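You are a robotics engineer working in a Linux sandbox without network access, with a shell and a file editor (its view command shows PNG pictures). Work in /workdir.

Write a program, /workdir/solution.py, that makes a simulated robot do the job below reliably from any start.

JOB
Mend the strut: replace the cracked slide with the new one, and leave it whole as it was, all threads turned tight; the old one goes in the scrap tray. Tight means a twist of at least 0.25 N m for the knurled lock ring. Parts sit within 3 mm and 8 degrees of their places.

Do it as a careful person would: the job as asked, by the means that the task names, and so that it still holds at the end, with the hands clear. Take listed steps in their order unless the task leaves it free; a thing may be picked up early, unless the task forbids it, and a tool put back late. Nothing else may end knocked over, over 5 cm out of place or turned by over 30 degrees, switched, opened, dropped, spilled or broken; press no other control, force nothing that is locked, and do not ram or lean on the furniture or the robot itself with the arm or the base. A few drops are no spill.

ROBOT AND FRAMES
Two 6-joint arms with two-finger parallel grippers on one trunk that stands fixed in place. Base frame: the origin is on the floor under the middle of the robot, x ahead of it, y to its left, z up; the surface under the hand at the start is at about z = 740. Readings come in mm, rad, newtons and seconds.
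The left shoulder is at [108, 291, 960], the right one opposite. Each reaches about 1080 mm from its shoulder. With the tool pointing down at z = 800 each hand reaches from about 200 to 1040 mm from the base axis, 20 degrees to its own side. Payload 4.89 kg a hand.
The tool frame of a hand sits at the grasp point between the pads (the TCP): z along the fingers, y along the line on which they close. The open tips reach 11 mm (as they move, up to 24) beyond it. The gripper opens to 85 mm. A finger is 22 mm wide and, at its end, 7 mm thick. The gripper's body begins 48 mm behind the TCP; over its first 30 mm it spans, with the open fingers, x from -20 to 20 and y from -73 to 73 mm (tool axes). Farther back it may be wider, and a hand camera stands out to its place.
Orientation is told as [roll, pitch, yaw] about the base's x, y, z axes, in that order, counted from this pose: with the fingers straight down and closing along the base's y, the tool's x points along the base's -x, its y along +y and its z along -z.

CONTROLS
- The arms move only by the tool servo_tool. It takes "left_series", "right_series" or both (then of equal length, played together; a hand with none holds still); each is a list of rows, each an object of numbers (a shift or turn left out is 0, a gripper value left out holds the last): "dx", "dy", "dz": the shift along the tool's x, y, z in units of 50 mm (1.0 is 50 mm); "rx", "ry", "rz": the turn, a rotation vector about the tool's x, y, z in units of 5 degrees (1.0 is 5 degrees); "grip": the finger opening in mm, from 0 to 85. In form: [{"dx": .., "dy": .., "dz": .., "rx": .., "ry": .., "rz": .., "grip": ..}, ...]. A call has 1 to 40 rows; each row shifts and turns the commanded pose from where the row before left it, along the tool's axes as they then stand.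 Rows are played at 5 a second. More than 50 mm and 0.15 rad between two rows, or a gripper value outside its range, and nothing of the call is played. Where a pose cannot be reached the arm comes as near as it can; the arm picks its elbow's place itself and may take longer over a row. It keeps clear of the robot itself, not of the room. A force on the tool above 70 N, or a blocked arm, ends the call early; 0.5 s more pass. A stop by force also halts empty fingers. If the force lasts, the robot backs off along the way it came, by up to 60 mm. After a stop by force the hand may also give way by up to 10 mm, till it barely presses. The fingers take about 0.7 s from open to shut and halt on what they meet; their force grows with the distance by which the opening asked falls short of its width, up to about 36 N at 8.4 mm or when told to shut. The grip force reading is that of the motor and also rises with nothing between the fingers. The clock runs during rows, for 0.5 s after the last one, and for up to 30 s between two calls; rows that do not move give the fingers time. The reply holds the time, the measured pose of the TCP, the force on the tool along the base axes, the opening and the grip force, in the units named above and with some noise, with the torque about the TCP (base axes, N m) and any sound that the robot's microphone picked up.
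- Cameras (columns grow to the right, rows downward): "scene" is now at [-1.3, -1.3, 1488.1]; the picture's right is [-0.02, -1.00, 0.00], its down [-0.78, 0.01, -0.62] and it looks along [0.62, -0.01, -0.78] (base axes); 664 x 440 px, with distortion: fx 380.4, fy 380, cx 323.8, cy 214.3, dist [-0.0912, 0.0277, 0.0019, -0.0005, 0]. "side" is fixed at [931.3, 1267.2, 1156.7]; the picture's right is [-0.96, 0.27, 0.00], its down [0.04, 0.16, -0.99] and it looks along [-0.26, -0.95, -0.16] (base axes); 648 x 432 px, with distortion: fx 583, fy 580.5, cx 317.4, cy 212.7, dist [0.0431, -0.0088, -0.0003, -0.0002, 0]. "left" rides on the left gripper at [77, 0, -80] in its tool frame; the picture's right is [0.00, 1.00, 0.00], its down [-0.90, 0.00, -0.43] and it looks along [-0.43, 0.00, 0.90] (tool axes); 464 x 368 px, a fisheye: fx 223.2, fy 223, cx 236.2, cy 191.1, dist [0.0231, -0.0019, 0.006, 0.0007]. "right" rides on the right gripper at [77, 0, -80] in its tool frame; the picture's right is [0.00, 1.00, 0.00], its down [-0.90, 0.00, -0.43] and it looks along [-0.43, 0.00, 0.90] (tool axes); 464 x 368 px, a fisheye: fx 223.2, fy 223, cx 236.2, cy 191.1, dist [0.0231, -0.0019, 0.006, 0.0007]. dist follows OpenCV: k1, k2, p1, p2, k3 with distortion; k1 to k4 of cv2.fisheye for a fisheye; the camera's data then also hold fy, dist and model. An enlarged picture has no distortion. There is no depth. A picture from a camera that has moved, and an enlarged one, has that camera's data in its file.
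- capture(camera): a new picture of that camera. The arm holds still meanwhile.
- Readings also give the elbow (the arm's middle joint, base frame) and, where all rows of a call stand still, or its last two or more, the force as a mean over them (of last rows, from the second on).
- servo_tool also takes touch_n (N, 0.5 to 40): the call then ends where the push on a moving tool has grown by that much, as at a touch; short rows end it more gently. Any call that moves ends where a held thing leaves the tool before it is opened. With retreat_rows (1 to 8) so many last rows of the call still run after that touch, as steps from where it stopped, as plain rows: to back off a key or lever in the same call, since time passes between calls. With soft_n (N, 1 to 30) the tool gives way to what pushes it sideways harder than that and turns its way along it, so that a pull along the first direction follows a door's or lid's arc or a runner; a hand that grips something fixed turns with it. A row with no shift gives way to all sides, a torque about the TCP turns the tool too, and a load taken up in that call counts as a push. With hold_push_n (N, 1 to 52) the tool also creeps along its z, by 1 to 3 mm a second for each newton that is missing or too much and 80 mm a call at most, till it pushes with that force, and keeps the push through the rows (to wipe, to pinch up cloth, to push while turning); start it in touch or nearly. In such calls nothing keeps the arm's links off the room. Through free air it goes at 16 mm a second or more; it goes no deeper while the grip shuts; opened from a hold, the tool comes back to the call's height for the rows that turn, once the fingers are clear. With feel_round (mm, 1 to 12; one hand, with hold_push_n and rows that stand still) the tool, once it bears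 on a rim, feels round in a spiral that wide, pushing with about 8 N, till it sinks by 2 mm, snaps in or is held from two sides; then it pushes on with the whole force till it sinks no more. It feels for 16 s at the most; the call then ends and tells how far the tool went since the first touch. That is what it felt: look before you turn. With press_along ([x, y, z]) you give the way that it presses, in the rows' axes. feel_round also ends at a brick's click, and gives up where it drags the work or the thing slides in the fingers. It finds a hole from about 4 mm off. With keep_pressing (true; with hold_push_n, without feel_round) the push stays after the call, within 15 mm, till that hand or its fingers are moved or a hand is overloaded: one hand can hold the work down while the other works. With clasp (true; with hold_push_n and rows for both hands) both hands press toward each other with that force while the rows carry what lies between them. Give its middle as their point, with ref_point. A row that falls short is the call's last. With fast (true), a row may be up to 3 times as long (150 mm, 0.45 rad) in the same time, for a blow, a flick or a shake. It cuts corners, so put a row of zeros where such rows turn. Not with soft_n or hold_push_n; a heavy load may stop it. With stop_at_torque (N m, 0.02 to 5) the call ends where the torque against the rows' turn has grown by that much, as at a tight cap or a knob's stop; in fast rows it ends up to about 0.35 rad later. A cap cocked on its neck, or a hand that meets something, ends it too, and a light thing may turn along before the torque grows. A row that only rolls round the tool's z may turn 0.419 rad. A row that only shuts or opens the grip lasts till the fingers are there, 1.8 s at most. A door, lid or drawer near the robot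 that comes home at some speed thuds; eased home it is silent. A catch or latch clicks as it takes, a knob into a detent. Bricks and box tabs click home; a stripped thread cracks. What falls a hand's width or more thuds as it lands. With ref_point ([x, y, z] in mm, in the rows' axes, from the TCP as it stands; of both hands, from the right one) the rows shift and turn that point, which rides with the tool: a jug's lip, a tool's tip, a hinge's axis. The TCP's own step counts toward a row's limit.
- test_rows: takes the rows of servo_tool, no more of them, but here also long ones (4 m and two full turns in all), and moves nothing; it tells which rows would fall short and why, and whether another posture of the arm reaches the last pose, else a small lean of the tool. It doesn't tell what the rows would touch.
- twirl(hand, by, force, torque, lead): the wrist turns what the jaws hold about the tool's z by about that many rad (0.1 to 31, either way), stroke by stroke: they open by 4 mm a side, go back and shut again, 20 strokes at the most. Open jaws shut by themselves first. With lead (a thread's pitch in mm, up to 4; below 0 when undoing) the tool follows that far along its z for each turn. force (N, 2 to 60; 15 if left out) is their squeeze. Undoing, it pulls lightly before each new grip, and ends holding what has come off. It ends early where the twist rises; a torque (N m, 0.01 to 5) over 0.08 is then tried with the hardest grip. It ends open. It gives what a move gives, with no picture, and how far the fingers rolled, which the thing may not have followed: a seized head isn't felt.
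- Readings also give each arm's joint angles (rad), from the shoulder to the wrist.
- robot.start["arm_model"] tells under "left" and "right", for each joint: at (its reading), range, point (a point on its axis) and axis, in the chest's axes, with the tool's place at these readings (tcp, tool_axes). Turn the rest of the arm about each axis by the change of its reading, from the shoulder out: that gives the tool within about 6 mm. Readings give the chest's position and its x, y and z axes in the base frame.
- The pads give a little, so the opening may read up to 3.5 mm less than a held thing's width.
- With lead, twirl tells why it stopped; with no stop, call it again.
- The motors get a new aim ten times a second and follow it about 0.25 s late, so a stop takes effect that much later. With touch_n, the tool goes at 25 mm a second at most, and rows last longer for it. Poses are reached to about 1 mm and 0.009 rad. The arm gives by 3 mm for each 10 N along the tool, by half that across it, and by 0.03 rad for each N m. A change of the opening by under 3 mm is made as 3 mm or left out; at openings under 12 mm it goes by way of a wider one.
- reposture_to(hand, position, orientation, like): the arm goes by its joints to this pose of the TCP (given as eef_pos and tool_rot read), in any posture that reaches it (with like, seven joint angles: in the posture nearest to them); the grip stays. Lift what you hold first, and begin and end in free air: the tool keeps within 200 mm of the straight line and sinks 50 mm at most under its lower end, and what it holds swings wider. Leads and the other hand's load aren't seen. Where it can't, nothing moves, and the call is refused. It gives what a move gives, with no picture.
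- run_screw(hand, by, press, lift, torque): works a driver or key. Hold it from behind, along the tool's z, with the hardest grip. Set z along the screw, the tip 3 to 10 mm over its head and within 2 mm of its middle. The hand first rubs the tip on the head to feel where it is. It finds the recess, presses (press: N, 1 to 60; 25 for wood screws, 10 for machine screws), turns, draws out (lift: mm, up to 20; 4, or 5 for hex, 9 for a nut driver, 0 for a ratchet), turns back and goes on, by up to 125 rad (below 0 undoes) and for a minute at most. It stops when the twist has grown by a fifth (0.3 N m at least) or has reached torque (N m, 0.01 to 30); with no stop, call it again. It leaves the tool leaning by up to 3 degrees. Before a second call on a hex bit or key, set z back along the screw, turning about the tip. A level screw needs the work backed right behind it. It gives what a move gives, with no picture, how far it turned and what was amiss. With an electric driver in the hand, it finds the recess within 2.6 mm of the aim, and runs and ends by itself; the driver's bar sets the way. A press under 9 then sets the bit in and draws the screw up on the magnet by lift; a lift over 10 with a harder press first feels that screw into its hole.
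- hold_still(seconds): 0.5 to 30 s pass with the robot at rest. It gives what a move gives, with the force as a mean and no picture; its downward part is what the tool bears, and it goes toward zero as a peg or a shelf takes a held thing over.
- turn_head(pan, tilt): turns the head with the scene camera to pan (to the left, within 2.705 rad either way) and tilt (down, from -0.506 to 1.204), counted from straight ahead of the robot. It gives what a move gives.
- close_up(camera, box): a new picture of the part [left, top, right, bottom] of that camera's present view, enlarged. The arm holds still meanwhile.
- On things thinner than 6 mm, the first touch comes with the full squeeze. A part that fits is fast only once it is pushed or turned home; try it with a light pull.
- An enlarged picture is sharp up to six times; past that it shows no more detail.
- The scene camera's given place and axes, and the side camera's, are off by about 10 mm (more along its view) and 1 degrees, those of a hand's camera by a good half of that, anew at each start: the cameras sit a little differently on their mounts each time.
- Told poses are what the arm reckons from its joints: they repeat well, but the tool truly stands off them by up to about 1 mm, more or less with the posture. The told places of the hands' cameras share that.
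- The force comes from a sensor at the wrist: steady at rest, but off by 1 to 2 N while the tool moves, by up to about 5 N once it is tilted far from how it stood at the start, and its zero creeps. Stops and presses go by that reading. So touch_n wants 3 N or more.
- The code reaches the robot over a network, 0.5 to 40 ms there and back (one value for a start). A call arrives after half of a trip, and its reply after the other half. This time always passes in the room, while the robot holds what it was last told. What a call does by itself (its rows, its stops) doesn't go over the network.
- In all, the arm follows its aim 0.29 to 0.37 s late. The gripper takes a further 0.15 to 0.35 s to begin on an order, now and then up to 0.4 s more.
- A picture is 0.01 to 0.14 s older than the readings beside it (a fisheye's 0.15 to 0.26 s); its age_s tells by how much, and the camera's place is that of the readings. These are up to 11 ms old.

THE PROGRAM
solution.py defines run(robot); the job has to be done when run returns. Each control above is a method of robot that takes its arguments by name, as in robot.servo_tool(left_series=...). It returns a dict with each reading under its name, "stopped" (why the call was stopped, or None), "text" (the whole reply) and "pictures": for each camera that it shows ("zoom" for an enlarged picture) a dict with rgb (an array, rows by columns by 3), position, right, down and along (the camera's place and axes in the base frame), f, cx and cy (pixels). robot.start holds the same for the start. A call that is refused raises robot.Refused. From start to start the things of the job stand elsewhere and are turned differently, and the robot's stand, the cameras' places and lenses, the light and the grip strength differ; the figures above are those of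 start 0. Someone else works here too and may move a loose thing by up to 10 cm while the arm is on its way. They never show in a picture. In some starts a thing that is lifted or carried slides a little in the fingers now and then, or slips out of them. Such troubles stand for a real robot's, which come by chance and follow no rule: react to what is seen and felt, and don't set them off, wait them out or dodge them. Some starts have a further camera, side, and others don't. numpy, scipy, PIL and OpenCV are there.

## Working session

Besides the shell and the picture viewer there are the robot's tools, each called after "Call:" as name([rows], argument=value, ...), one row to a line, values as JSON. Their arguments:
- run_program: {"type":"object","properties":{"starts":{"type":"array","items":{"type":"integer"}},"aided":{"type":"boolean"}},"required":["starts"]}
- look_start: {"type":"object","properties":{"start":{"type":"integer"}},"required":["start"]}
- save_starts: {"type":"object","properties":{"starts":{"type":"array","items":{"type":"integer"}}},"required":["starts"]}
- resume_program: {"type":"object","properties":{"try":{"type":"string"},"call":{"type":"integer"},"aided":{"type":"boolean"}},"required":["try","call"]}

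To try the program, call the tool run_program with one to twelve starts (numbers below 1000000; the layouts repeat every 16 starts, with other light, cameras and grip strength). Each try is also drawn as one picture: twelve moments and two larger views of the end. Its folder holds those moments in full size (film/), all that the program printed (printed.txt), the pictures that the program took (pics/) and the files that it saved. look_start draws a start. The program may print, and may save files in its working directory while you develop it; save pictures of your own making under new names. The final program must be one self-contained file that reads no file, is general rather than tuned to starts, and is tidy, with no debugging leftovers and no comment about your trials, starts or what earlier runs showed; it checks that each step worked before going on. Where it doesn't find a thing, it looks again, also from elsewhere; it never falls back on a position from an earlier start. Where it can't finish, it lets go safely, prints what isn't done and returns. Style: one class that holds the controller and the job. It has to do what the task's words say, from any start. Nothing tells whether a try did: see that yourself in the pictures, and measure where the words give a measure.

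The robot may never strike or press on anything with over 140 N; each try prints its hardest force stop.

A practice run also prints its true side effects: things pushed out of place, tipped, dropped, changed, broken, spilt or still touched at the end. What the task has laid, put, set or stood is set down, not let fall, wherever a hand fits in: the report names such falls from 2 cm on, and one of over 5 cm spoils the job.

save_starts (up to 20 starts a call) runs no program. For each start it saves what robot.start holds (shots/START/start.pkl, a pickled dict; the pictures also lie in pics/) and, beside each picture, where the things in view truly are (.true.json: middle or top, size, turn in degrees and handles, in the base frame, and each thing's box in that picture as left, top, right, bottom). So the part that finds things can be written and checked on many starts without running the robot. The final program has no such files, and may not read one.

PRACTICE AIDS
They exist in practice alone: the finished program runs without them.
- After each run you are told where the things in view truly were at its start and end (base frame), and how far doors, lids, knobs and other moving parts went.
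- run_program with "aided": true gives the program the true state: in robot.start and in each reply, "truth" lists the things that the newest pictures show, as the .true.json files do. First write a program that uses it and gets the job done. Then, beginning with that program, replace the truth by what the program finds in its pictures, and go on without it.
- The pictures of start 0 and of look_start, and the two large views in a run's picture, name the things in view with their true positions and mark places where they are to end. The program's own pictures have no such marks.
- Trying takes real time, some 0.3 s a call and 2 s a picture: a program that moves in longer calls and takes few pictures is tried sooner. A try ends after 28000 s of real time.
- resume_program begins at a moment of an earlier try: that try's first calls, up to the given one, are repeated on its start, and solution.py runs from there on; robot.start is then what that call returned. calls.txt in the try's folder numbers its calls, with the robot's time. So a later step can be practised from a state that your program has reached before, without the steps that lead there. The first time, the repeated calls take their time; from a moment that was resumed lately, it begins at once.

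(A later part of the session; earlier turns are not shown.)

```bash
cd /workdir && cat src/a_geometry.py src/b_vision.py
```

```text
"""Mend the strut: swap the cracked slide for the new one and put the strut together again.

Lengths are in mm, poses are 4 x 4 matrices. The strut's frame has its origin on the bench under
the post, x along the brace tube and z up; the pin's knob is on its +y side.
"""
from collections import Counter, namedtuple
from functools import lru_cache
from itertools import chain, groupby, islice, product

import cv2
import numpy as np
from numpy.linalg import inv, norm
from scipy.spatial import ConvexHull, cKDTree
from scipy.spatial.transform import Rotation

Shape = namedtuple("Shape", "points tangents faces sharp solids tree")
Solid = namedtuple("Solid", "corners planes centre radius")
Part = namedtuple("Part", "colour middle size spot rests fitting loose")
Grasp = namedtuple("Grasp", "pose width")

UP = np.array([0.0, 0.0, 1.0])
STILL = np.zeros((1, 3))  # a list of shifts that moves nothing


# ---------------------------------------------------------------- geometry

def frame(shift=(0, 0, 0), yaw=0, pitch=0, roll=0):
    pose = np.eye(4)
    pose[:3, :3] = Rotation.from_euler("xyz", [roll, pitch, yaw], degrees=True).as_matrix()
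    pose[:3, 3] = shift
    return pose


def twist(step):
    """The pose of a shift step[:3] with a rotation vector step[3:]."""
    pose = np.eye(4)
    pose[:3, :3] = Rotation.from_rotvec(step[3:]).as_matrix()
    pose[:3, 3] = step[:3]
    return pose


def untwist(pose):
    return np.r_[pose[:3, 3], Rotation.from_matrix(pose[:3, :3]).as_rotvec()]


def apply(pose, points):
    return np.asarray(points, float) @ pose[:3, :3].T + pose[:3, 3]


def yaw_of(pose):
    return np.degrees(np.arctan2(pose[1, 0], pose[0, 0]))


def turned(pose, point, axis, degrees):
    """The pose turned about an axis through a point."""
    return frame(point) @ twist(np.r_[0, 0, 0, np.radians(degrees) * axis]) @ frame(-point) @ pose


def angle_between(a, b):
    return np.degrees(np.arctan2(norm(np.cross(a, b)), a @ b))


def best(matches):
    """The (score, pose) with the highest score."""
    return max(matches, key=lambda match: match[0])


def box(xs, ys, zs):
    return np.array(list(product(xs, ys, zs)), float)


def lathe(profile, axis=2, at=(0, 0, 0), sides=40):
    """Corners of a convex body of revolution; the profile lists (radius, place along the axis)."""
    angles = (np.arange(sides) + 0.5) * 2 * np.pi / sides
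    rings = [np.c_[r * np.cos(angles), r * np.sin(angles), np.full(sides, h)] for r, h in profile]
    return np.roll(np.vstack(rings), axis + 1, axis=1) + at


def rod(radius, low, high, **where):
    return lathe([(radius, low), (radius, high)], **where)


def shape(*bodies, spacing=1.0, most=400):
    """A union of convex bodies, with points sampled along all their edges, at most so many on each."""
    points, tangents, faces, solids = [], [], [], []
    for corners in bodies:
        hull = ConvexHull(corners)
        normals = hull.equations[:, :3]
        for i, (simplex, neighbours) in enumerate(zip(hull.simplices, hull.neighbors)):
            for k, j in enumerate(neighbours):
                if j > i and normals[i] @ normals[j] < 0.9999:
                    a, b = corners[np.delete(simplex, k)]
                    count = min(max(1, round(norm(b - a) / spacing)), most)
                    points.append(a + np.outer((np.arange(count) + 0.5) / count, b - a))
                    tangents += [(b - a) / norm(b - a)] * count
                    faces += [normals[[i, j]]] * count
        centre = corners.mean(0)
        solids.append(Solid(corners, np.unique(hull.equations.round(5), axis=0), centre,
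                            norm(corners - centre, axis=1).max()))
    points, faces = np.vstack(points), np.array(faces)
    sharp = (faces[:, 0] * faces[:, 1]).sum(1) < 0.8
    return Shape(points, np.array(tangents), faces, sharp, solids, cKDTree(points))


def hidden(points, eye, things):
    """Which points the (shape, pose) things hide from the eye."""
    mask = np.zeros(len(points), bool)
    for body, pose in things:
        back = inv(pose)
        start = apply(back, points)
        rays = apply(back, eye) - start
        reach = norm(rays, axis=1)
        rays /= reach[:, None]
        for solid in body.solids:
            near = np.flatnonzero(~mask & (norm(np.cross(solid.centre - start, rays), axis=1) < solid.radius))
            slope = rays[near] @ solid.planes[:, :3].T
            height = start[near] @ solid.planes[:, :3].T + solid.planes[:, 3] + 0.02
            cut = -height / np.where(np.abs(slope) < 1e-9, 1e-9, slope)
            enter = np.where(slope < 0, cut, 0).max(1, initial=0)
            leave = np.minimum(np.where(slope >= 0, cut, np.inf).min(1, initial=np.inf), reach[near])
            mask[near] = leave > enter
    return mask


# ---------------------------------------------------------------- vision

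BINS = 12


def project(lens, points):
    """Pixels of points given in a camera's own frame."""
    x, y, z = np.moveaxis(points, -1, 0)
    if lens.get("model") == "fisheye":
        off = np.hypot(x, y) + 1e-9
        angle = np.arctan2(off, z)
        gain = angle * np.polyval([*lens["dist"][::-1], 1], np.minimum(angle, 1.6) ** 2) / off
        a, b = x * gain, y * gain
    else:
        a, b = x / np.maximum(z, 1), y / np.maximum(z, 1)
        if "dist" in lens:
            k1, k2, p1, p2, k3 = lens["dist"]
            r2 = np.minimum(a * a + b * b, 4)
            gain = np.polyval([k3, k2, k1, 1], r2)
            a, b = (a * gain + 2 * p1 * a * b + p2 * (r2 + 2 * a * a),
                    b * gain + 2 * p2 * a * b + p1 * (r2 + 2 * b * b))
    return np.stack([lens["cx"] + lens["f"] * a, lens["cy"] + lens.get("fy", lens["f"]) * b], -1)


def camera_pose(picture):
    pose = np.eye(4)
    axes = np.c_[picture["right"], picture["down"], picture["along"]]
    pose[:3, :3] = Rotation.from_matrix(axes).as_matrix()
    pose[:3, 3] = picture["position"]
    return pose


def edge_maps(rgb):
    """Edge points to a fraction of a pixel, and per direction the distance to the nearest and its number."""
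    image = cv2.GaussianBlur(np.log(rgb.astype(np.float32) + 60), (0, 0), 1.2)
    gx, gy = (cv2.Sobel(image, cv2.CV_32F, k, 1 - k, scale=1 / 8) for k in (1, 0))
    xx, yy, xy = (gx * gx).mean(2), (gy * gy).mean(2), (gx * gy).mean(2)
    strength = np.sqrt((xx + yy + np.hypot(xx - yy, 2 * xy)) / 2)
    angle = np.arctan2(2 * xy, xx - yy) / 2
    cols, rows = np.meshgrid(*(np.arange(n, dtype=np.float32) for n in strength.shape[::-1]))
    far_before, before, after, far_after = (
        cv2.remap(strength, cols + s * np.cos(angle), rows + s * np.sin(angle), cv2.INTER_LINEAR, borderValue=1e3)
        for s in (-3.5, -1, 1, 3.5))
    floor = np.clip(3.5 * np.percentile(strength, 35), 0.009, 0.02)
    ridge = (strength >= before) & (strength > after) & (strength > 1.4 * np.minimum(far_before, far_after) + floor)
    _, piece, facts, _ = cv2.connectedComponentsWithStats(ridge.astype(np.uint8))
    ridge &= facts[piece, cv2.CC_STAT_AREA] >= 7
    slide = (after - before) / np.maximum(2 * (2 * strength - before - after), 1e-9)
    places = np.dstack([cols + slide * np.cos(angle), rows + slide * np.sin(angle)])
    distances, nearest = [], []
    for k in range(BINS):
        chosen = ridge & (np.abs(np.sin(angle - k * np.pi / BINS)) < 0.3)
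        chosen[0, 0] = True
        distance, label = cv2.distanceTransformWithLabels((~chosen).astype(np.uint8), cv2.DIST_L2, 5,
                                                          labelType=cv2.DIST_LABEL_PIXEL)
        distances.append(distance)
        nearest.append(np.flatnonzero(chosen).astype(np.int32)[label - 1])
    return places.reshape(-1, 2), np.array(distances), np.array(nearest)


def outline(view, body, pose, others, most=500):
    """The visible edge points of a posed shape: their numbers and their normals in the picture."""
    eye = view["pose"][:3, 3]
    facing = np.einsum("nfk,nk->nf", body.faces, apply(inv(pose), eye) - body.points) > 0
    index = np.flatnonzero((facing[:, 0] != facing[:, 1]) | (body.sharp & facing[:, 0]))
    to_camera = inv(view["pose"]) @ pose
    pixels = project(view, apply(to_camera, body.points[index]))
    index = index[((pixels > 3) & (pixels < np.array(view["rgb"].shape[1::-1]) - 4)).all(1)]
    index = index[::len(index) // (2 * most) + 1]
    index = index[~hidden(apply(pose, body.points[index]), eye, [(body, pose), *others, *view["hand"]])]
    ends = [project(view, apply(to_camera, body.points[index] + s * body.tangents[index])) for s in (-0.2, 0.2)]
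    along = ends[1] - ends[0]
    length = norm(along, axis=1)
    keep = length > 0.3 * np.median(length) if len(index) else np.zeros(0, bool)
    return index[keep], (along[keep] / length[keep, None])[:, ::-1] * [1, -1]


def lookup(view, pixels, normals, table):
    bins = np.round(np.arctan2(normals[:, 1], normals[:, 0]) * BINS / np.pi).astype(int) % BINS
    cols, rows = np.moveaxis(np.clip(pixels.round(), 0, np.array(table.shape[:0:-1]) - 1).astype(int), -1, 0)
    return table[bins, rows, cols]


def edge_scores(views, body, pose, others, shifts, slack, colour=None, most=120):
    """For each shift of the pose, the share of its outline that has an edge within about slack mm, by that colour."""
    total, count = np.zeros(len(shifts)), 0
    for view in views:
        index, normals = outline(view, body, pose, others, most)
        back = inv(view["pose"])
        points = apply(back @ pose, body.points[index])
        width = np.maximum(slack * view["f"] / norm(points, axis=1), 1.5)
        pixels = project(view, points + (shifts @ back[:3, :3].T)[:, None])
        hits = np.exp(-0.5 * (lookup(view, pixels, normals, view["edges"][1]) / width) ** 2)
        if colour:
            hits *= 0.3 + 0.7 * lookup(view, pixels, normals, spread_colour(view, colour))
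        total += hits.sum(1)
        count += len(index)
    return total / max(count, 20)


def refine(views, body, pose, others, spread, pivot, slack=2.0, mount_spread=np.zeros(6)):
    """Draws a shape's outline onto the edges in the views.

    spread tells how far the pose may be off along and about the axes of the pivot (mm, rad), mount_spread the
    same for the camera on its mount. Returns the pose and the correction of the mount.
    """
    scale = np.r_[spread, mount_spread]
    state = np.zeros(12)
    lever = inv(pivot) @ pose
    for width in np.geomspace(slack, 0.25, 6):
        posed = [dict(view, pose=view["pose"] @ twist(state[6:])) for view in views]
        outlines = [outline(view, body, pivot @ twist(state[:6]) @ lever, others) for view in posed]
        for _ in range(3):
            matrix, vector = np.eye(12), -state / np.maximum(scale, 1e-9)
            for view, (index, normals) in zip(views, outlines):
                to_camera = inv(view["pose"] @ twist(state[6:])) @ pivot @ twist(state[:6])
                own = apply(lever, body.points[index])
                points = apply(to_camera, own)
                pixels = project(view, points)
                found = view["edges"][0][lookup(view, pixels, normals, view["edges"][2])]
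                per_mm = view["f"] / norm(points, axis=1)
                miss = norm(found - pixels, axis=1) / np.maximum(width * per_mm, 1.2)
                weight = np.exp(-0.25 * miss ** 2) / np.maximum(0.6 * per_mm, 1.5) / np.sqrt(1 + len(index) / 200)
                pull = np.stack([((project(view, points + 0.01 * e) - pixels) * normals).sum(1) / 0.01
                                 for e in np.eye(3)], 1)
                own_pull = pull @ to_camera[:3, :3]
                rows = np.c_[own_pull, np.cross(own, own_pull), -pull, -np.cross(points, pull)]
                rows *= scale * weight[:, None]
                matrix += rows.T @ rows
                vector += rows.T @ (weight * ((found - pixels) * normals).sum(1))
            state += scale * np.linalg.solve(matrix, vector)
    return pivot @ twist(state[:6]) @ lever, twist(state[6:])


def balance(rgb):
    """The gains that give the green bench mat its usual colour in a camera's pictures."""
    pixels = cv2.blur(rgb, (3, 3)).reshape(-1, 3).astype(float)
    light = pixels.sum(1)
    r, g, b = pixels.T / (light + 30)
    green = (g - r > 0.035) & (g - b > 0.005) & (light > 120)
    if green.sum() < 500:
        return np.ones(3)
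    lit = green & (np.abs(light / np.percentile(light[green], 65) - 1) < 0.1)
    return [105, 129, 116] / np.median(pixels[lit], axis=0)


def colours(view):
    """How much each pixel looks like each kind of surface, from 0 to 1."""
    if "colours" in view:
        return view["colours"]
    image = cv2.GaussianBlur((view["rgb"] * view["gain"]).astype(np.float32), (0, 0), 0.7)
    r, g, b = np.moveaxis(image, 2, 0) / (image.sum(2) + 30)
    light = image.sum(2) / 350

    def over(value, level, blur=0.04):
        return np.clip((value - level) / blur + 0.5, 0, 1)

    green = over(g - r, 0.03, 0.03) * over(g - b, -0.005, 0.03)
    plain = (1 - green) * over(0.09, np.maximum(np.abs(r - b), np.abs(r - g)))
    view["colours"] = {
        "mat": green * over(light, 0.25, 0.1),
        "wood": over(r - b, 0.08) * over(r - g, 0.02) * over(0.17, r - g) * over(0.17, g - b),
        "gold": over(g - b, 0.15) * over(r - g, -0.02),
        "blue": over(b - r, 0.11) * over(b - g, 0.07),
        "red": over(r - g, 0.2, 0.08) * over(0.08, g - b),
        "pale": plain * over(light, 0.8, 0.3),
        "grey": plain * over(light, 0.45, 0.2),
        "light": np.log(light + 0.04),
        "dark": np.maximum(over(0.27, light, 0.1), plain * over(0.8, light, 0.2)) * over(0.1, np.abs(r - b))}
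    view["colours"].update(ground=np.maximum(view["colours"]["mat"], view["colours"]["red"]), dull=1 - view["colours"]["pale"])
    return view["colours"]


def spread_colour(view, colour):
    """A table for lookup that tells where a colour is within about a millimetre."""
    size = 2 * max(2, round(view["f"] / 160)) + 1
    near = cv2.dilate(colours(view)[colour], np.ones((size, size), np.uint8))
    return np.broadcast_to(near, (BINS, *near.shape))


def unoccluded(view, things):
    """A mask of the picture without the things, the gripper and a fisheye's black corners."""
    mask = np.ones(view["rgb"].shape[:2], np.uint8)
    for body, pose in [*view["hand"], *things]:
        for solid in body.solids:
            corners = solid.corners if len(solid.corners) > 16 else (solid.corners[:, None] + solid.corners) / 2
            seen = apply(inv(view["pose"]) @ pose, corners.reshape(-1, 3))
            if (seen[:, 2] > 0).any():
                pixels = np.clip(project(view, seen[seen[:, 2] > 0]), -4e3, 4e3).astype(np.int32)
                cv2.fillConvexPoly(mask, cv2.convexHull(pixels), 0)
    if view.get("model") == "fisheye":
        rows, cols = np.indices(mask.shape)
        mask[np.hypot(cols - view["cx"], rows - view["cy"]) > 1.03 * view["f"]] = 0
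    return mask.astype(np.float32)


def colour_at(views, colour, grid, things=()):
    """For each view and place of the grid how much it shows that colour there; NaN where the place is out of sight."""
    layers = []
    for view in views:
        seen = apply(inv(view["pose"]), grid)
        pixels = np.where(seen[..., 2:] > 20, project(view, seen), -9).astype(np.float32)
        value, valid = (cv2.remap(image, pixels, None, cv2.INTER_LINEAR)
                        for image in (colours(view)[colour], unoccluded(view, things)))
        layers.append(np.where(valid > 0.99, value, np.nan))
    return np.array(layers)


def seen_mean(values):
    return np.nansum(values, 0) / np.maximum(np.isfinite(values).sum(0), 1)


def patches(mask):
    """The rims of the patches in a map, without thin lines. Small outlines count as filled: polished parts show little else."""
    for rim in cv2.findContours(mask, cv2.RETR_LIST, cv2.CHAIN_APPROX_SIMPLE)[0]:
        if cv2.minEnclosingCircle(rim)[1] < 14:
            cv2.fillConvexPoly(mask, cv2.convexHull(rim), 1)
    mask = cv2.morphologyEx(cv2.morphologyEx(mask, cv2.MORPH_OPEN, np.ones((3, 3))), cv2.MORPH_CLOSE, np.ones((7, 7)))
    return cv2.findContours(mask, cv2.RETR_EXTERNAL, cv2.CHAIN_APPROX_NONE)[0]


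def plane_grid(centre, reach, cell):
    steps = np.arange(-(reach // cell), reach // cell + 1) * cell
    return np.stack(np.meshgrid(steps, steps, [0], indexing="ij"), -1)[:, :, 0] + np.asarray(centre, float)


def sweep(views, pattern, centre, reach, yaws, cell=5, keep=1, things=()):
    """The likeliest (score, pose) of a pattern on the bench. It lists (colour, height, places) that belong to a thing."""
    pad = int(max(norm(places, axis=1).max() for _, _, places in pattern) / cell) + 1
    grid = plane_grid(centre, reach + pad * cell, cell)
    size = len(grid) - 2 * pad
    maps = [seen_mean(colour_at(views, colour, grid + [0, 0, height], things)) for colour, height, _ in pattern]
    scores, best_yaw = np.zeros((size, size)), np.zeros((size, size))
    for yaw in yaws:
        score = np.ones((size, size))
        for layer, (_, _, places) in zip(maps, pattern):
            offsets = np.round(places @ frame(yaw=yaw)[:2, :2].T / cell).astype(int) + pad
            score *= 0.1 + sum(layer[i:i + size, j:j + size] for i, j in offsets) / len(offsets)
        best_yaw[score > scores] = yaw
        scores = np.maximum(scores, score)
    grid, found = grid[pad:-pad, pad:-pad], []
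    for _ in range(keep):
        top = np.unravel_index(scores.argmax(), scores.shape)
        found.append((scores[top] ** (1 / len(pattern)) - 0.1, frame(grid[top], best_yaw[top])))
        scores[norm(grid - grid[top], axis=2) < 35] = 0
    return found
```

```bash
cd /workdir && cat src/c_models.py
```

```text
# ---------------------------------------------------------------- the things

BENCH = 740
FAR_EDGE = -340  # of the bench, in the strut's frame; the arms stay on this side of it
SEATS = {"stand": (0, 0, 0), "old slide": (0, 0, 52), "new slide": (0, 0, 52), "tube": (30, 0, 68),
         "pin": (30, 0, 68), "spacer": (0, 0, 82), "collar": (0, 0, 104), "ring": (0, 0, 118), "cap": (0, 0, 140)}
SLIDE = [rod(16.8, 0, 30), rod(12.5, -0.1, 30.1), *[rod(3.6, y, y + 5.05, axis=1, at=(30, 0, 16)) for y in (-9.65, 4.6)],
         box((16.8, 43.9), (4.7, 9.55), (0.5, 29.3)), box((16.8, 43.9), (-9.55, -4.7), (0.5, 29.3)),
         box((16.8, 44), (-9.4, 9.4), (0.4, 6.5))]
BODIES = {
    "stand": [box((-60, 260), (-50, 50), (0, 11.8)), box((-24.5, 24.5), (-29.6, 29.6), (12, 38)),
              rod(11, 38, 158.5), lathe([(11, 158.5), (9, 162.3)]), rod(14, 46, 52),
              box((180, 238.6), (-19.7, 19.7), (12, 57)), box((231, 238.6), (-19.7, 19.7), (57, 71.8)),
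              box((180, 230.8), (12, 19.7), (57, 69)), box((180, 230.8), (-19.7, -12), (57, 69)),
              *[rod(4, 11.8, 12.2, at=(x, y, 0)) for x in (-48, 248) for y in (-38, 38)],
              *[rod(3.8, 38, 38.5, at=(x, y, 0)) for x in (-17, 17) for y in (-22, 22)]],
    "old slide": SLIDE,
    "new slide": SLIDE,
    "tube": [box((-11.8, 17), (-3.85, 3.85), (-9.9, 9.9)), lathe([(11, 17), (13.8, 21), (13.8, 46), (11, 50)], axis=0),
             rod(11, 50, 200, axis=0), rod(3.5, -4, 4, axis=1)],
    "pin": [lathe([(1.6, -15), (3, -13), (3, 10)], axis=1), rod(8.1, 10, 13.1, axis=1, sides=8),
            rod(5.5, 13.1, 20, axis=1), lathe([(8.1, 20), (8.1, 35.1), (7, 36.2)], axis=1, sides=8)],
    "spacer": [lathe([(14.6, 0), (15.1, 1.5), (15.1, 20.8), (14.6, 22.3)]), rod(12.4, -0.1, 22.4)],
    "collar": [rod(15.5, 0, 14), rod(12.5, -0.1, 14.1), box((-36, -15.5), (-2.9, 2.9), (0.3, 13.7))],
    "ring": [rod(18.4, 0, 16), rod(12.5, -0.1, 16.1)],
    "cap": [rod(15.35, 0, 25), lathe([(15.35, 25), (11, 29.2)]), box((-9.6, 9.6), (-3.9, 3.9), (29.2, 54))],
    "tray": [box((-75, 75), (-60, 60), (0, 4)), *[box((-75, 75), (y, y + 3), (0, 30)) for y in (-60, 57)],
             *[box((x, x + 3), (-60, 60), (0, 30)) for x in (-75, 72)]],
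    "leaflet": [np.vstack([box((-210, 210), (0, -193), [0]), box((-210, 210), (-140, -193), [265])])],
}
SHAPES = {name: shape(*bodies, spacing=1 if name not in ("tray", "leaflet") else 3) for name, bodies in BODIES.items()}
SHAPES["tube"] = shape(*BODIES["tube"], most=30)  # its polished shaft mirrors the mat and must not outweigh the tongue
STACK = ["old slide", "tube", "pin", "spacer", "collar", "ring", "cap"]
MENDED = ["new slide", *STACK[1:]]
WHOLE = shape(*[corners + SEATS[name] for name in ["stand", *STACK] for corners in BODIES[name]])
UPRIGHTS = shape(*BODIES["stand"][1:])


def places(xs, ys):
    return np.array(list(product(xs, ys)), float)


def circle(radius, count=12):
    return rod(radius, 0, 0, sides=count)[:count, :2]


PATTERNS = {
    "stand": [("blue", 34, places((-19, 0, 19), (-23, 23))), ("gold", 126, circle(9, 6)), ("dark", 160, circle(6, 6)),
              ("wood", 12, places((-48, 70, 110, 150, 200, 248), (-40, 40))),
              ("mat", 0, np.vstack([places(range(-40, 260, 50), (-68, 68)), places((-80, 285), (-30, 0, 30))]))],
    "tray": [("red", 28, np.vstack([places((-70, 70), range(-50, 51, 25)), places(range(-50, 51, 25), (-55, 55))])),
             ("red", 5, places((-40, 0, 40), (-25, 25))),
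             ("mat", 20, np.vstack([places((-92, 92), (-40, 0, 40)), places((-50, 0, 50), (-77, 77))]))],
    "leaflet": [("pale", 10, places(range(-200, 201, 25), [-5])), ("pale", 130, places((-202, -105, 0, 105, 202), [-66])),
                ("pale", 255, places(range(-200, 201, 25), [-129])), ("mat", 0, places(range(-200, 201, 25), [14])),
                ("mat", 0, places((-228, 228), (-5, -25)))],
}
BAR = [*[("pale", places([x], (-6, 6))) for x in range(-90, 91, 36)], *[("dull", places([x], [0])) for x in (-118, 118)],
       *[("dull", places((x, x + 25, x + 50), [y])) for x in (-65, 15) for y in (-18, 18)]]  # the tube, without heights


# ---------------------------------------------------------------- the arm

DOWN = np.diag([-1.0, 1.0, -1.0, 1.0])


def grasps(point, width, depths, yaws=(0,), pitches=(0,), axis=UP, turns=(0,)):
    """Grasps in a part's frame that pinch the point, so deep between the fingers, also turned about the part's axis."""
    return [Grasp(turned(frame(point, yaw, pitch) @ DOWN @ frame((0, 0, -depth)), np.zeros(3), np.array(axis), turn), width)
            for pitch in pitches for depth in depths for yaw in yaws for turn in turns]


def around(step):
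    return sorted(range(-180, 180, step), key=abs)


def both_ways(*yaws):
    return list(dict.fromkeys((sign * yaw + half) % 360 for yaw in yaws for sign in (1, -1) for half in (0, 180)))


def pinches(point, width, yaws=around(18)):
    """Grasps from all sides, for a part that lies the wrong way."""
    return [grasp for depth in (20, 13) for grasp in grasps(point, width, [depth], yaws, around(12))]


def slide_part(colour, *rests):
    return Part(colour, (13, 0, 15), 90, (150, 150), [(0, 0), (9.5, 90), (9.5, -90), *rests],
                grasps((34, 0, 19), 19.2, [12], pitches=(25, 18, 32)),
                pinches((0, 0, 15), 33.6, both_ways(0, 13, 26)) + pinches((13.5, 0, 15), 61, both_ways(90, 78, 66)))


PARTS = {
    "old slide": slide_part("grey"),
    "new slide": slide_part("dark", (0, 180)),
    "tube": Part("pale", (94, 0, 0), 250, (124, 92), [(1, 0)],
                 grasps((62, 0, 0), 22, (15.5, 17.5, 19), pitches=(15, 21, 8), axis=(1, 0, 0), turns=(13, -13)),
                 [grasp for x in (90, 120, 62, 150)
                  for grasp in grasps((x, 0, 0), 22, (15.5, 19), (0, 180), (0, 15, -15), (1, 0, 0), range(-100, 101, 10))]),
    "pin": Part("gold", (0, 14, 0), 80, (-30, 104), [(0, 0), (0, -90)],
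                [grasp for y in (28, 32) for grasp in grasps((0, y, 0), 15.2, [21.5], [-90], (-15, -8, -22))],
                pinches((0, 26, 0), 15.2, (90, -90))),
    "spacer": Part("pale", (0, 0, 11), 70, (-92, 100), [(0, 0), (0, 90)],
                   grasps((0, 0, 16), 29.6, [18.5], around(30)), pinches((0, 0, 11), 29.6)),
    "collar": Part("pale", (-10, 0, 7), 85, (110, 152), [(0, 0), (-20, 90), (-20, -90)],
                   grasps((0, 0, 7), 30.5, [18.5], (0, 180, 30, -30, 150, -150)),
                   pinches((0, 0, 7), 30.5, both_ways(0, 18, 36)) + pinches((-10, 0, 7), 51.5, both_ways(90, 78))),
    "ring": Part("gold", (0, 0, 8), 70, (40, 152), [(0, 0), (0, 90)],
                 grasps((0, 0, 8), 38, [16.5], around(30)), pinches((0, 0, 10), 38)),
    "cap": Part("dark", (0, 0, 24), 90, (-62, 160), [(0, 0), (0, 90), *[(pitch, 90) for pitch in (30, -30, 60, -60, 90)]],
                grasps((0, 0, 13), 30.5, [13], around(30)), pinches((0, 0, 15), 30.5)),
}
ROUND = ("spacer", "ring")
SYMMETRY = {"spacer": 5, "ring": 5, "cap": 180}  # turns about their axis that don't show
LENGTHWISE = {"tube": 0, "pin": 1}  # the axis of the parts that lie on their side
SAG = frame(roll=-3.5)  # of the pin in its holes
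PERCH = frame(pitch=-4.2)  # of the tube when its far end stays on the cradle's rim
SKEW = 20       # of the tube to the fork while the tongue's corner finds the slot
POST_TOP = 162
PITCH = 1.5     # of the ring's thread
THREAD = 4      # how far above its seat the ring is free of the thread
UNFAST = {"ring": THREAD, "cap": 3}  # the parts that have to be made fast, and how high they stand before that
TIGHT = 0.36    # N m, with a margin over what the job asks
GAPE = 14       # how much wider than a part the fingers open
LEAN = 38       # how far the hand may lean when it sets a part down
HOVER = 60      # how high above a grasp the hand stops to look
BEARINGS = (180, 155, 130, 105)  # from the post, for carrying parts up and down beside it
CELL = 2.5      # of the map of the bench
MAP = 560       # how far it reaches from the post
SURE = 0.5      # the share of a part's outline that leaves no doubt
FOUND = 0.3     # the share of a part's outline that has to show


def resting(name, rest):
    """A part's pose when it lies on the plane z = 0 with that (pitch, roll) and has its middle over the origin."""
    pose = frame(pitch=rest[0], roll=rest[1])
    pose[:3, 3] = -apply(pose, PARTS[name].middle)
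    pose[2, 3] -= lowest(SHAPES[name], pose)
    return pose


def which_way_up(views, pose, things):
    """A standing slide's pose, turned over if need be: its slot is open at the top only, and shows in light and shade."""
    over = frame((0, 0, 30), roll=180)
    upright = pose if pose[2, 2] > 0 else pose @ over
    across = apply(upright, box(range(22, 41, 2), (-7, -2.5, 0, 2.5, 7), [29.5])).reshape(-1, 5, 3)
    contrasts = [row[np.isfinite(row)] for row in np.ptp(colour_at(views, "light", across, things), axis=2)]
    contrasts = [np.median(row) for row in contrasts if len(row) > 4]
    return pose if not contrasts else upright if max(contrasts) > 0.35 else upright @ over


def close_range(name):
    """The middle and the size of the piece of a part that a close picture should show."""
    return ((18, 0, 0), 90) if name == "tube" else (PARTS[name].middle, PARTS[name].size + 10)


def entry(fork, depth, aside=0, skew=0):
    """The tube's pose with the lower half of its tongue so deep in the fork, and its far end above the cradle."""
    return fork @ frame((43.9 - depth, aside, 28), skew, -4) @ frame((11.8, 0, 0))


def finger_reach(width):
    """How far the tips stand out beyond the TCP."""
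    return 24.5 - 0.0024 * (width - 10) ** 2


@lru_cache
def gripper(width):
    tip, half = finger_reach(width), width / 2
    side = [box((-11, 11), (half, half + 7.5), (tip - 37.5, tip)),
            np.vstack([box((-8, 8), (half + 7, half + 11), [tip - 14]), box((-13, 13), (half + 7, half + 22), [tip - 38])]),
            np.vstack([box((-18, 18), (half + 1, half + 28), [tip - 40]), box((-20, 20), (5, 60 + half / 3), [-65])])]
    body = np.vstack([box((-20, 20), (-42, 42), [-48]), box((-38, 38), (-42, 42), (-95, -130))])
    housing = box((-57, -30), (-16, 16), (-84, -122))
    return shape(*side, *[corners * [1, -1, 1] for corners in side], body, housing, spacing=5)


def placing(name, goal, hold, width):
    """The hand's pose for setting a part down at the goal: leaning no further than it may, and off the ground."""
    tool = goal @ inv(hold)
    if name == "tube":
        slant = np.arctan2(tool[:3, 2] @ np.cross(goal[:3, 0], UP), -tool[2, 2])
        tool = turned(tool, goal[:3, 3], goal[:3, 0], np.degrees(slant))
    lean, _ = lean_and_spin(tool)
    if np.degrees(norm(lean)) > LEAN:
        tool = turned(tool, apply(goal, PARTS[name].middle), lean / norm(lean), LEAN - np.degrees(norm(lean)))
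    ground, part, hand = (lowest(*thing) for thing in
                          ((SHAPES[name], goal), (SHAPES[name], tool @ hold), (gripper(round(width)), tool)))
    return frame((ground - min(part, hand - 0.8)) * UP) @ tool


def lowest(body, pose):
    return min(apply(pose, solid.corners)[:, 2].min() for solid in body.solids)


def within(body, pose, points, margin=0):
    """Which points lie over the base plate of a posed shape."""
    plate = body.solids[0].corners
    return np.all(np.abs(apply(inv(pose), points) - plate.mean(0))[..., :2] < np.ptp(plate, axis=0)[:2] / 2 + margin, axis=-1)


def posture(tool, axis, side):
    """The last joint's angle and balls (x, y, z, radius) round the arm's links, or None if the pose is out of reach."""
    tip, along = tool[:3, 3], tool[:3, 2]
    wrist = tip - 242 * along
    x, y = (wrist - axis)[:2]
    if np.hypot(x, y) < 230 or min(norm(tip[:2]), norm(wrist[:2])) < 300:
        return None
    swing = np.arctan2(y, x) + side * np.arcsin(134 / np.hypot(x, y))
    ahead, left = np.array([np.cos(swing), np.sin(swing), 0]), np.array([-np.sin(swing), np.cos(swing), 0])
    link = np.cross(along, left)
    if norm(link) < 0.3:
        return None
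    link /= norm(link)
    bend = wrist - 100 * link
    forearm_end = bend + side * 127 * left
    out, up = (forearm_end - axis) @ ahead, forearm_end[2] - axis[2]
    span = np.hypot(out, up)
    if not 200 < span < 811 or out < 60:
        return None
    rise = np.arctan2(up, out) + np.arccos((425 ** 2 + span ** 2 - 392 ** 2) / (2 * 425 * span))
    elbow = axis + 425 * (np.cos(rise) * ahead + [0, 0, np.sin(rise)]) - side * 7 * left
    forearm = (forearm_end - elbow) / 392
    links = [(elbow, forearm_end, 16, 44), (forearm_end - 70 * forearm, forearm_end + 9 * forearm, 4, 64),
             (forearm_end, bend, 6, 46), (bend - 20 * link, wrist, 6, 46), (wrist - 20 * along, tip - 140 * along, 6, 46),
             (*apply(tool, [(83, 0, -96), (55, 0, -108)]), 2, 26)]
    balls = np.vstack([np.linspace([*start, radius], [*end, radius], count) for start, end, count, radius in links])
    return np.arctan2(link @ tool[:3, 1], -link @ tool[:3, 0]), balls


def gap(points, body, pose):
    """At least so far are the points from a posed shape; it counts up to 40 mm."""
    points, least = apply(inv(pose), points), 40.0
    for solid in body.solids:
        near = points[norm(points - solid.centre, axis=1) < solid.radius + least]
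        if len(near):
            least = min(least, (near @ solid.planes[:, :3].T + solid.planes[:, 3]).max(1).min())
    return least


def ball_gap(balls, body, pose):
    """The distance between balls (x, y, z, radius) and the edges and faces of a posed shape."""
    centres = apply(inv(pose), balls[:, :3])
    distance = body.tree.query(centres, distance_upper_bound=100)[0]
    for solid in body.solids:
        if norm(centres - solid.centre, axis=1).min() < solid.radius + 100:
            normals, offsets = solid.planes[:, :3], solid.planes[:, 3]
            heights = centres @ normals.T + offsets
            feet = centres - heights.max(1, keepdims=True) * normals[heights.argmax(1)]
            over_face = (feet @ normals.T + offsets).max(1) < 0.01
            distance = np.minimum(distance, np.where(over_face, heights.max(1), np.inf))
    return (distance - balls[:, 3]).min()


def dots(body, pose, most=400):
    """Points along a posed shape's edges."""
    return apply(pose, body.points[::len(body.points) // most + 1])


def servo_row(before, after, grip):
    step = untwist(inv(before) @ after)
    row = dict(zip(("dx", "dy", "dz", "rx", "ry", "rz"), np.r_[step[:3] / 50, np.degrees(step[3:]) / 5].round(6).tolist()))
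    return row if grip is None else dict(row, grip=float(grip))


def lean_and_spin(tool):
    """A tool's orientation as a turn about the vertical, followed by a lean away from straight down."""
    axis = np.cross([0, 0, -1], tool[:3, 2])
    lean = axis / max(norm(axis), 1e-9) * np.arccos(np.clip(-tool[2, 2], -1, 1))
    upright = twist(np.r_[0, 0, 0, -lean]) @ tool @ DOWN
    return lean, np.arctan2(upright[1, 0], upright[0, 0])
```

```bash
cd /workdir && cat src/d_motion.py src/e_survey.py
```

```text
class Mender:
    """Drives one arm through the job."""

    def __init__(self, robot):
        self.robot = robot
        self.reading = robot.start
        self.hand = "left"
        self.aim = self.tool()
        self.settled = 1
        self.mount = np.eye(4)
        self.lens = None
        self.gain = None
        self.strut = None
        self.poses = {}
        self.held = None
        self.hold = np.eye(4)
        self.held_width = 0
        self.fast = set()
        self.threaded = True
        self.doubted = set()
        self.blocked = []
        self.force_zero = np.zeros(3)
        self.room = None
        self.bench = None

    # ------------------------------------------------------------ readings

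    def read(self, name):
        return np.array(self.reading[f"{self.hand}_{name}"], float)

    def tool(self):
        pose = frame(self.read("eef_pos"), *np.degrees(self.read("tool_rot"))[::-1])
        return pose @ DOWN

    def width(self):
        return float(self.read("gripper_width"))

    def use(self, hand):
        self.hand, self.settled = hand, 1
        self.aim = self.tool()

    # ------------------------------------------------------------ planning

    def side(self):
        return 1 if self.hand == "left" else -1

    def shoulder(self):
        return np.array(self.reading["chest position"]) + [60, self.side() * 420, 0]

    def posture(self, tool):
        return posture(tool, self.shoulder(), self.side())

    def things(self, *left_out):
        return [(SHAPES[name], pose) for name, pose in self.poses.items() if name not in (self.held, *left_out)]

    def clear(self, tool, width, margin, left_out=(), load=None, edge=FAR_EDGE):
        """Whether the arm reaches the pose, with the hand and its load (shape, pose in the hand) clear of all else."""
        arm = self.posture(tool)
        if arm is None or abs(arm[0]) > 2.98 or (arm[1][:, 2] - arm[1][:, 3]).min() < BENCH + 6:
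            return False
        hand = gripper(round(width))
        points = np.vstack([dots(hand, tool), *([dots(load[0], tool @ load[1], 200)] if load else [])])
        if points[:, 2].min() < self.strut[2, 3] + min(margin, 10):
            return False
        if (apply(inv(self.strut), arm[1][:, :3])[:, 1] - arm[1][:, 3]).min() < edge:
            return False
        for body, pose in self.things(*left_out):
            wide = 6 if body is SHAPES["leaflet"] else 0
            if (ball_gap(arm[1], body, pose) < margin + wide or gap(points, body, pose) < margin + wide
                    or gap(dots(body, pose), hand, tool) < margin):
                return False
        return True

    def way(self, start, goal, step=35, turn=0.12):
        """Poses along a straight way; the hand turns the way round that its last joint allows."""
        ends = []
        for tool in (start, goal):
            lean, spin = lean_and_spin(tool)
            arm = self.posture(tool)
            swing = np.arctan2(*(tool[:3, 3] - self.shoulder())[1::-1])
            near = swing - (arm[0] if arm else 0)
            ends.append(np.r_[tool[:3, 3], lean, near + (spin - near + np.pi) % (2 * np.pi) - np.pi])
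        change = ends[1] - ends[0]
        count = int(max(norm(change[:3]) / step, norm(change[3:]) / turn)) + 1
        return [twist(p[:6]) @ frame(yaw=np.degrees(p[6])) @ DOWN for p in np.linspace(*ends, count + 1)[1:]]

    def route(self, goal):
        """Up, across and down again, as low as the things on the way allow; None if there is no such way."""
        load = (SHAPES[self.held], self.hold) if self.held else None

        def free(start, end, margin):
            return all(self.clear(pose, self.width(), margin(pose[:3, 3]), load=load, edge=-np.inf)
                       for pose in self.way(start, end, 20))

        def across(place):
            return min(20 if load else 12, 0.3 * norm(place - self.aim[:3, 3]) - 3, 0.3 * norm(place - goal[:3, 3]) + 1)

        if not self.clear(goal, self.width(), 1, load=load):
            return None
        step, extras = goal[2, 3] - self.aim[2, 3], (0, 30, 60, 100, 150, 210, 280)
        level = [(max(step, 0) + extra, max(-step, 0) + extra) for extra in extras]
        for rises in level + sorted(product(extras, extras), key=sum):
            first, second = (frame(rise * UP) @ pose for rise, pose in zip(rises, (self.aim, goal)))
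            legs = [(self.aim, first, lambda _: -3), (first, second, across), (second, goal, lambda _: 1)]
            legs = [leg for leg in legs if norm(untwist(inv(leg[0]) @ leg[1])) > 1e-3]
            if all(free(*leg) for leg in legs):
                return [pose for start, end, _ in legs for pose in self.way(start, end)]
        return None

    # ------------------------------------------------------------ moving

    def play(self, poses, grip=None, rest=2, **options):
        """Leads the hand through the poses. Returns why it was stopped, or None."""
        poses = [*poses, *[poses[-1] if poses else self.aim] * rest]
        for first in range(0, len(poses), 40):
            batch = poses[first:first + 40]
            rows = [servo_row(before, pose, grip) for before, pose in zip([self.aim, *batch], batch)]
            self.reading = self.robot.servo_tool(**{self.hand + "_series": rows}, **options)
            self.aim = batch[-1]
            stopped = self.follow_aim("hold_push_n" in options)
            if "snap" in self.reading["text"]:
                self.fast.add("cap")
            if self.held and "left the tool" in str(stopped):
                raise RuntimeError(f"the {self.held} has left the fingers")
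            if stopped:
                return stopped
        return None

    def follow_aim(self, crept):
        """Keeps track of the commanded pose, which the rows count from."""
        tool = self.tool()
        force = tool[:3, :3].T @ self.force()
        loaded = norm(force) > 6
        if loaded:
            tool = tool @ frame(-force * [0.15, 0.15, 0.3])
        error = untwist(inv(self.aim) @ tool)
        stopped = self.reading["stopped"]
        if not stopped and not crept and (norm(error[:3]) > 5 or norm(error[3:]) > 0.06):
            stopped = "fell short"
        if stopped or crept:
            self.aim, self.settled = tool, 1
        elif not loaded:
            self.settled = min(self.settled + 1, 5)
            self.aim = self.aim @ twist(error / self.settled)
        return stopped

    def go(self, goal, step=35, turn=0.12, **options):
        return self.play(self.way(self.aim, goal, step, turn), **options)

    def spin(self, goal, step, **options):
        """Turns the hand about its own axis in steps of that many rad, and then settles at the goal."""
        way = self.way(self.aim, goal, turn=step)
        angles = np.cumsum([untwist(inv(a) @ b)[5] for a, b in zip([self.aim, *way], way)])
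        return self.play([*[self.aim @ frame(yaw=np.degrees(angle)) for angle in angles], goal], rest=1, **options)

    def shift(self, by, step=35, **options):
        return self.go(frame(by) @ self.aim, step, **options)

    def grip(self, width):
        return self.play([], grip=width, rest=1)

    def travel(self, goal):
        poses = self.route(goal)
        stopped = "there is no free way" if poses is None else self.play(poses)
        if stopped:
            raise RuntimeError(stopped)

    def force(self):
        return self.read("ft_force") - self.force_zero

    def ease(self, goal, force, step):
        """Goes straight to the goal until the hand meets that force. Returns by how much it is short of the goal."""
        way = goal[:3, 3] - self.aim[:3, 3]
        if self.go(goal, step, touch_n=force, rest=1):
            self.play([])
            self.check_grip()
        return (goal - self.tool())[:3, 3] @ way / max(norm(way), 1e-6)

    def eased_off(self, goal, way):
        """The goal, shifted across the way by as much as the hand is being pushed aside."""
        force, way = self.force(), way / norm(way)
        return frame(np.clip(0.15 * (force - way * (force @ way)), -1.5, 1.5)) @ goal

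    def feed(self, by, forces, step, slack):
        """Shifts the hand with these forces in turn, yielding sideways. Returns whether it got within slack of the end."""
        goal = frame(by) @ self.aim
        for force in forces:
            if self.ease(goal, force, step) < slack:
                return True
            goal = self.eased_off(goal, by)
        return False

    def check_grip(self):
        if self.held and self.width() < self.held_width - 5:
            raise RuntimeError(f"the {self.held} has left the fingers")

    # ------------------------------------------------------------ looking

    def view(self, picture):
        pose = camera_pose(picture) @ self.mount
        hand = [(gripper(round(self.width())), self.tool())]
        if self.gain is None:
            self.gain = balance(picture["rgb"])
        return dict(picture, pose=pose, hand=hand, gain=self.gain, edges=edge_maps(picture["rgb"]))

    def glance(self):
        picture = self.robot.capture(camera=self.hand)["pictures"][self.hand]
        self.lens = dict(picture, pose=inv(self.tool()) @ camera_pose(picture))
        return self.view(picture)

    def eye(self, tool):
        return tool @ self.lens["pose"] @ self.mount

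    def zoom(self, point, size):
        """An enlarged picture of about size mm round a point."""
        seen = apply(inv(self.eye(self.tool())), point)
        half = np.clip(self.lens["f"] * np.arctan2(size / 2, norm(seen)), 32, 150)
        limit = np.array(self.lens["rgb"].shape[1::-1])
        middle = np.clip(project(self.lens, seen), half, limit - half)
        corners = np.r_[middle - half, middle + half].astype(int).tolist()
        return self.view(self.robot.close_up(camera=self.hand, box=corners)["pictures"]["zoom"])

    def viewpoint(self, point, distance, yaw, pitch=0, roll=0):
        """The tool's pose that has the point before its camera, in the clear part of the picture."""
        tool = frame(yaw=yaw, pitch=pitch, roll=roll) @ DOWN
        tool[:3, 3] = point - apply(self.eye(tool), distance * np.array([0, -0.2, 0.98]))
        return tool

    def look_at(self, point, distance, yaw, size=None, pitch=0):
        """A picture of the point from above, leaning toward the robot if it has to; None if the arm can't get there."""
        tool = self.viewpoint(point, distance, yaw, pitch)
        x, y = (point - self.shoulder())[:2]
        for lean in (0, 12, 24, 36):
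            poses = self.route(turned(tool, point, np.array([y, -x, 0]) / np.hypot(x, y), lean))
            if poses is not None and not self.play(poses):
                return self.zoom(point, size) if size else self.glance()
        return None

    # ------------------------------------------------------------ getting to know the bench

    def at(self, *point):
        return apply(self.strut, point)

    def heading(self):
        return yaw_of(self.strut)

    def park_arm(self, hand):
        """Draws an arm back and aside, as far as it stays on the robot's side of the bench."""
        self.use(hand)
        for y in range(275 if self.strut is None else 450, 150, -25):
            place = (345, self.side() * y, 1250)
            if self.strut is None or apply(inv(self.strut), place)[1] > FAR_EDGE + 150:
                break
        self.go(frame(place) @ DOWN, grip=85)

    def find_strut(self):
        """Finds the strut and the leaflet with the head's camera, and chooses the arm."""
        picture = self.robot.start["pictures"]["scene"]
        for pan, tilt in ((0, 0.85), (0.45, 0.8), (-0.45, 0.8), (0, 0.6), (None, None)):
            views = [dict(picture, pose=camera_pose(picture), hand=[], gain=balance(picture["rgb"]))]
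            score, pose = sweep(views, PATTERNS["stand"], (700, 0, BENCH), 700, range(0, 360, 5))[0]
            if score > 0.55:
                break
            if pan is None:
                raise RuntimeError("the strut is not in sight")
            self.park_arm("left")
            self.park_arm("right")
            self.robot.turn_head(pan=pan, tilt=tilt)
            picture = self.robot.capture(camera="scene")["pictures"]["scene"]
        self.strut = self.poses["stand"] = pose
        self.poses["leaflet"] = sweep(views, PATTERNS["leaflet"], pose[:3, 3], 500, range(0, 360, 4))[0][1]
        idle, busy = ("right", "left") if pose[1, 3] > 0 else ("left", "right")
        self.park_arm(idle)
        self.use(busy)
        self.glance()
        self.gain = None

    def fit_strut(self, views, slack):
        """Refines the strut's pose together with the camera's place on its mount."""
        self.strut, mount = refine(views, WHOLE, self.strut, [], [10, 10, 0.7, 0.001, 0.001, 0.05], self.strut, slack,
                                   np.array([6, 6, 6, 0.012, 0.012, 0.012]))
        self.remount(views, mount)
        self.poses.update({name: self.seat(name) for name in ["stand", *STACK]})
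        self.poses["pin"] = self.seat("pin") @ SAG

    def remount(self, views, correction):
        self.mount = self.mount @ correction
        for view in views:
            view["pose"] = view["pose"] @ correction

    def seat(self, name):
        return self.strut @ frame(SEATS[name])

    def survey(self):
        """Measures the strut, calibrates the hand's camera on it, and maps the bench. Returns the wide pictures."""
        views = [self.look_at(self.at(90, 0, 50), 400, self.heading() + turn) for turn in (90, 0, -90, 180)]
        views = [view for view in views if view]
        if len(views) < 2:
            raise RuntimeError("the arm can't get over the strut")
        rows, seen = [], []
        for view in views:
            _, pose = sweep([view], PATTERNS["stand"], self.at(0, 0, 0), 70, self.heading() + np.arange(-24, 25, 2), cell=2)[0]
            pose, _ = refine([view], WHOLE, pose, [], [5, 5, 5, 0.01, 0.01, 0.05], pose, 4)
            rows.append(np.c_[np.eye(2), -view["pose"][:2, :2]])
            seen.append(pose)
        solution = np.linalg.lstsq(np.vstack(rows), np.concatenate([pose[:2, 3] for pose in seen]), rcond=None)[0]
        self.strut = frame((*solution[:2], BENCH), yaw_of(np.mean(seen, axis=0)))
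        self.remount(views, frame((*solution[2:], 0)))
        self.fit_strut(views, 5)
        wide = [self.look_at(self.at(u, 40, 0), 450, self.heading() + turn) for u, turn in ((380, 0), (-200, -90))]
        wide = views + [view for view in wide if view]
        self.find_furniture("leaflet", wide)
        self.find_furniture("tray", wide)
        near = [self.look_at(self.at(*point), distance, self.heading() + turn, size, pitch)
                for point, distance, turn, size, pitch in (((200, 0, 50), 220, -90, 170, 0), ((10, 0, 90), 230, -90, 200, -20),
                                                           ((10, 0, 90), 230, 0, 200, -5), ((20, 0, 90), 240, 90, 200, 15))]
        near = [view for view in near if view]
        before = self.mount
        self.fit_strut(views + near, 2)
        for view in wide[len(views):]:
            view["pose"] = view["pose"] @ inv(before) @ self.mount
        if edge_scores(near, WHOLE, self.strut, [], STILL, 0.5)[0] < 0.25:
            raise RuntimeError("the strut does not look as expected")
        self.map_mat(wide)
        return wide

    def find_furniture(self, name, views):
        score, pose = sweep(views, PATTERNS[name], self.at(0, -50, 0), 450, range(0, 360, 3), cell=4)[0]
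        if score > 0.5:
            self.poses[name], _ = refine(views, SHAPES[name], pose, self.things(name), [5, 5, 0, 0, 0, 0.05], pose, 4)
        return score > 0.5

    def map_mat(self, views):
        """Maps the bench's top, and for each place on it how far the bare mat reaches from there."""
        grid = apply(self.strut, plane_grid((0, 0, 0), MAP, CELL))
        bare = np.nan_to_num(colour_at(views, "mat", grid)).max(0) > 0.6
        bare = np.pad(bare[1:-1, 1:-1], 1).astype(np.uint8)
        self.room = CELL * cv2.distanceTransform(bare, cv2.DIST_L2, 5)
        rim = max(cv2.findContours(bare, cv2.RETR_EXTERNAL, cv2.CHAIN_APPROX_SIMPLE)[0], key=cv2.contourArea)
        self.bench = cv2.erode(cv2.fillConvexPoly(np.zeros_like(bare), cv2.convexHull(rim), 1), np.ones((9, 9)))

    def on_map(self, chart, points):
        """The least value that a map of the bench has under the points."""
        cells = (np.clip(apply(inv(self.strut), points)[:, :2], -MAP, MAP) + MAP) / CELL
        return chart[tuple(cells.round().astype(int).T)].min()
```

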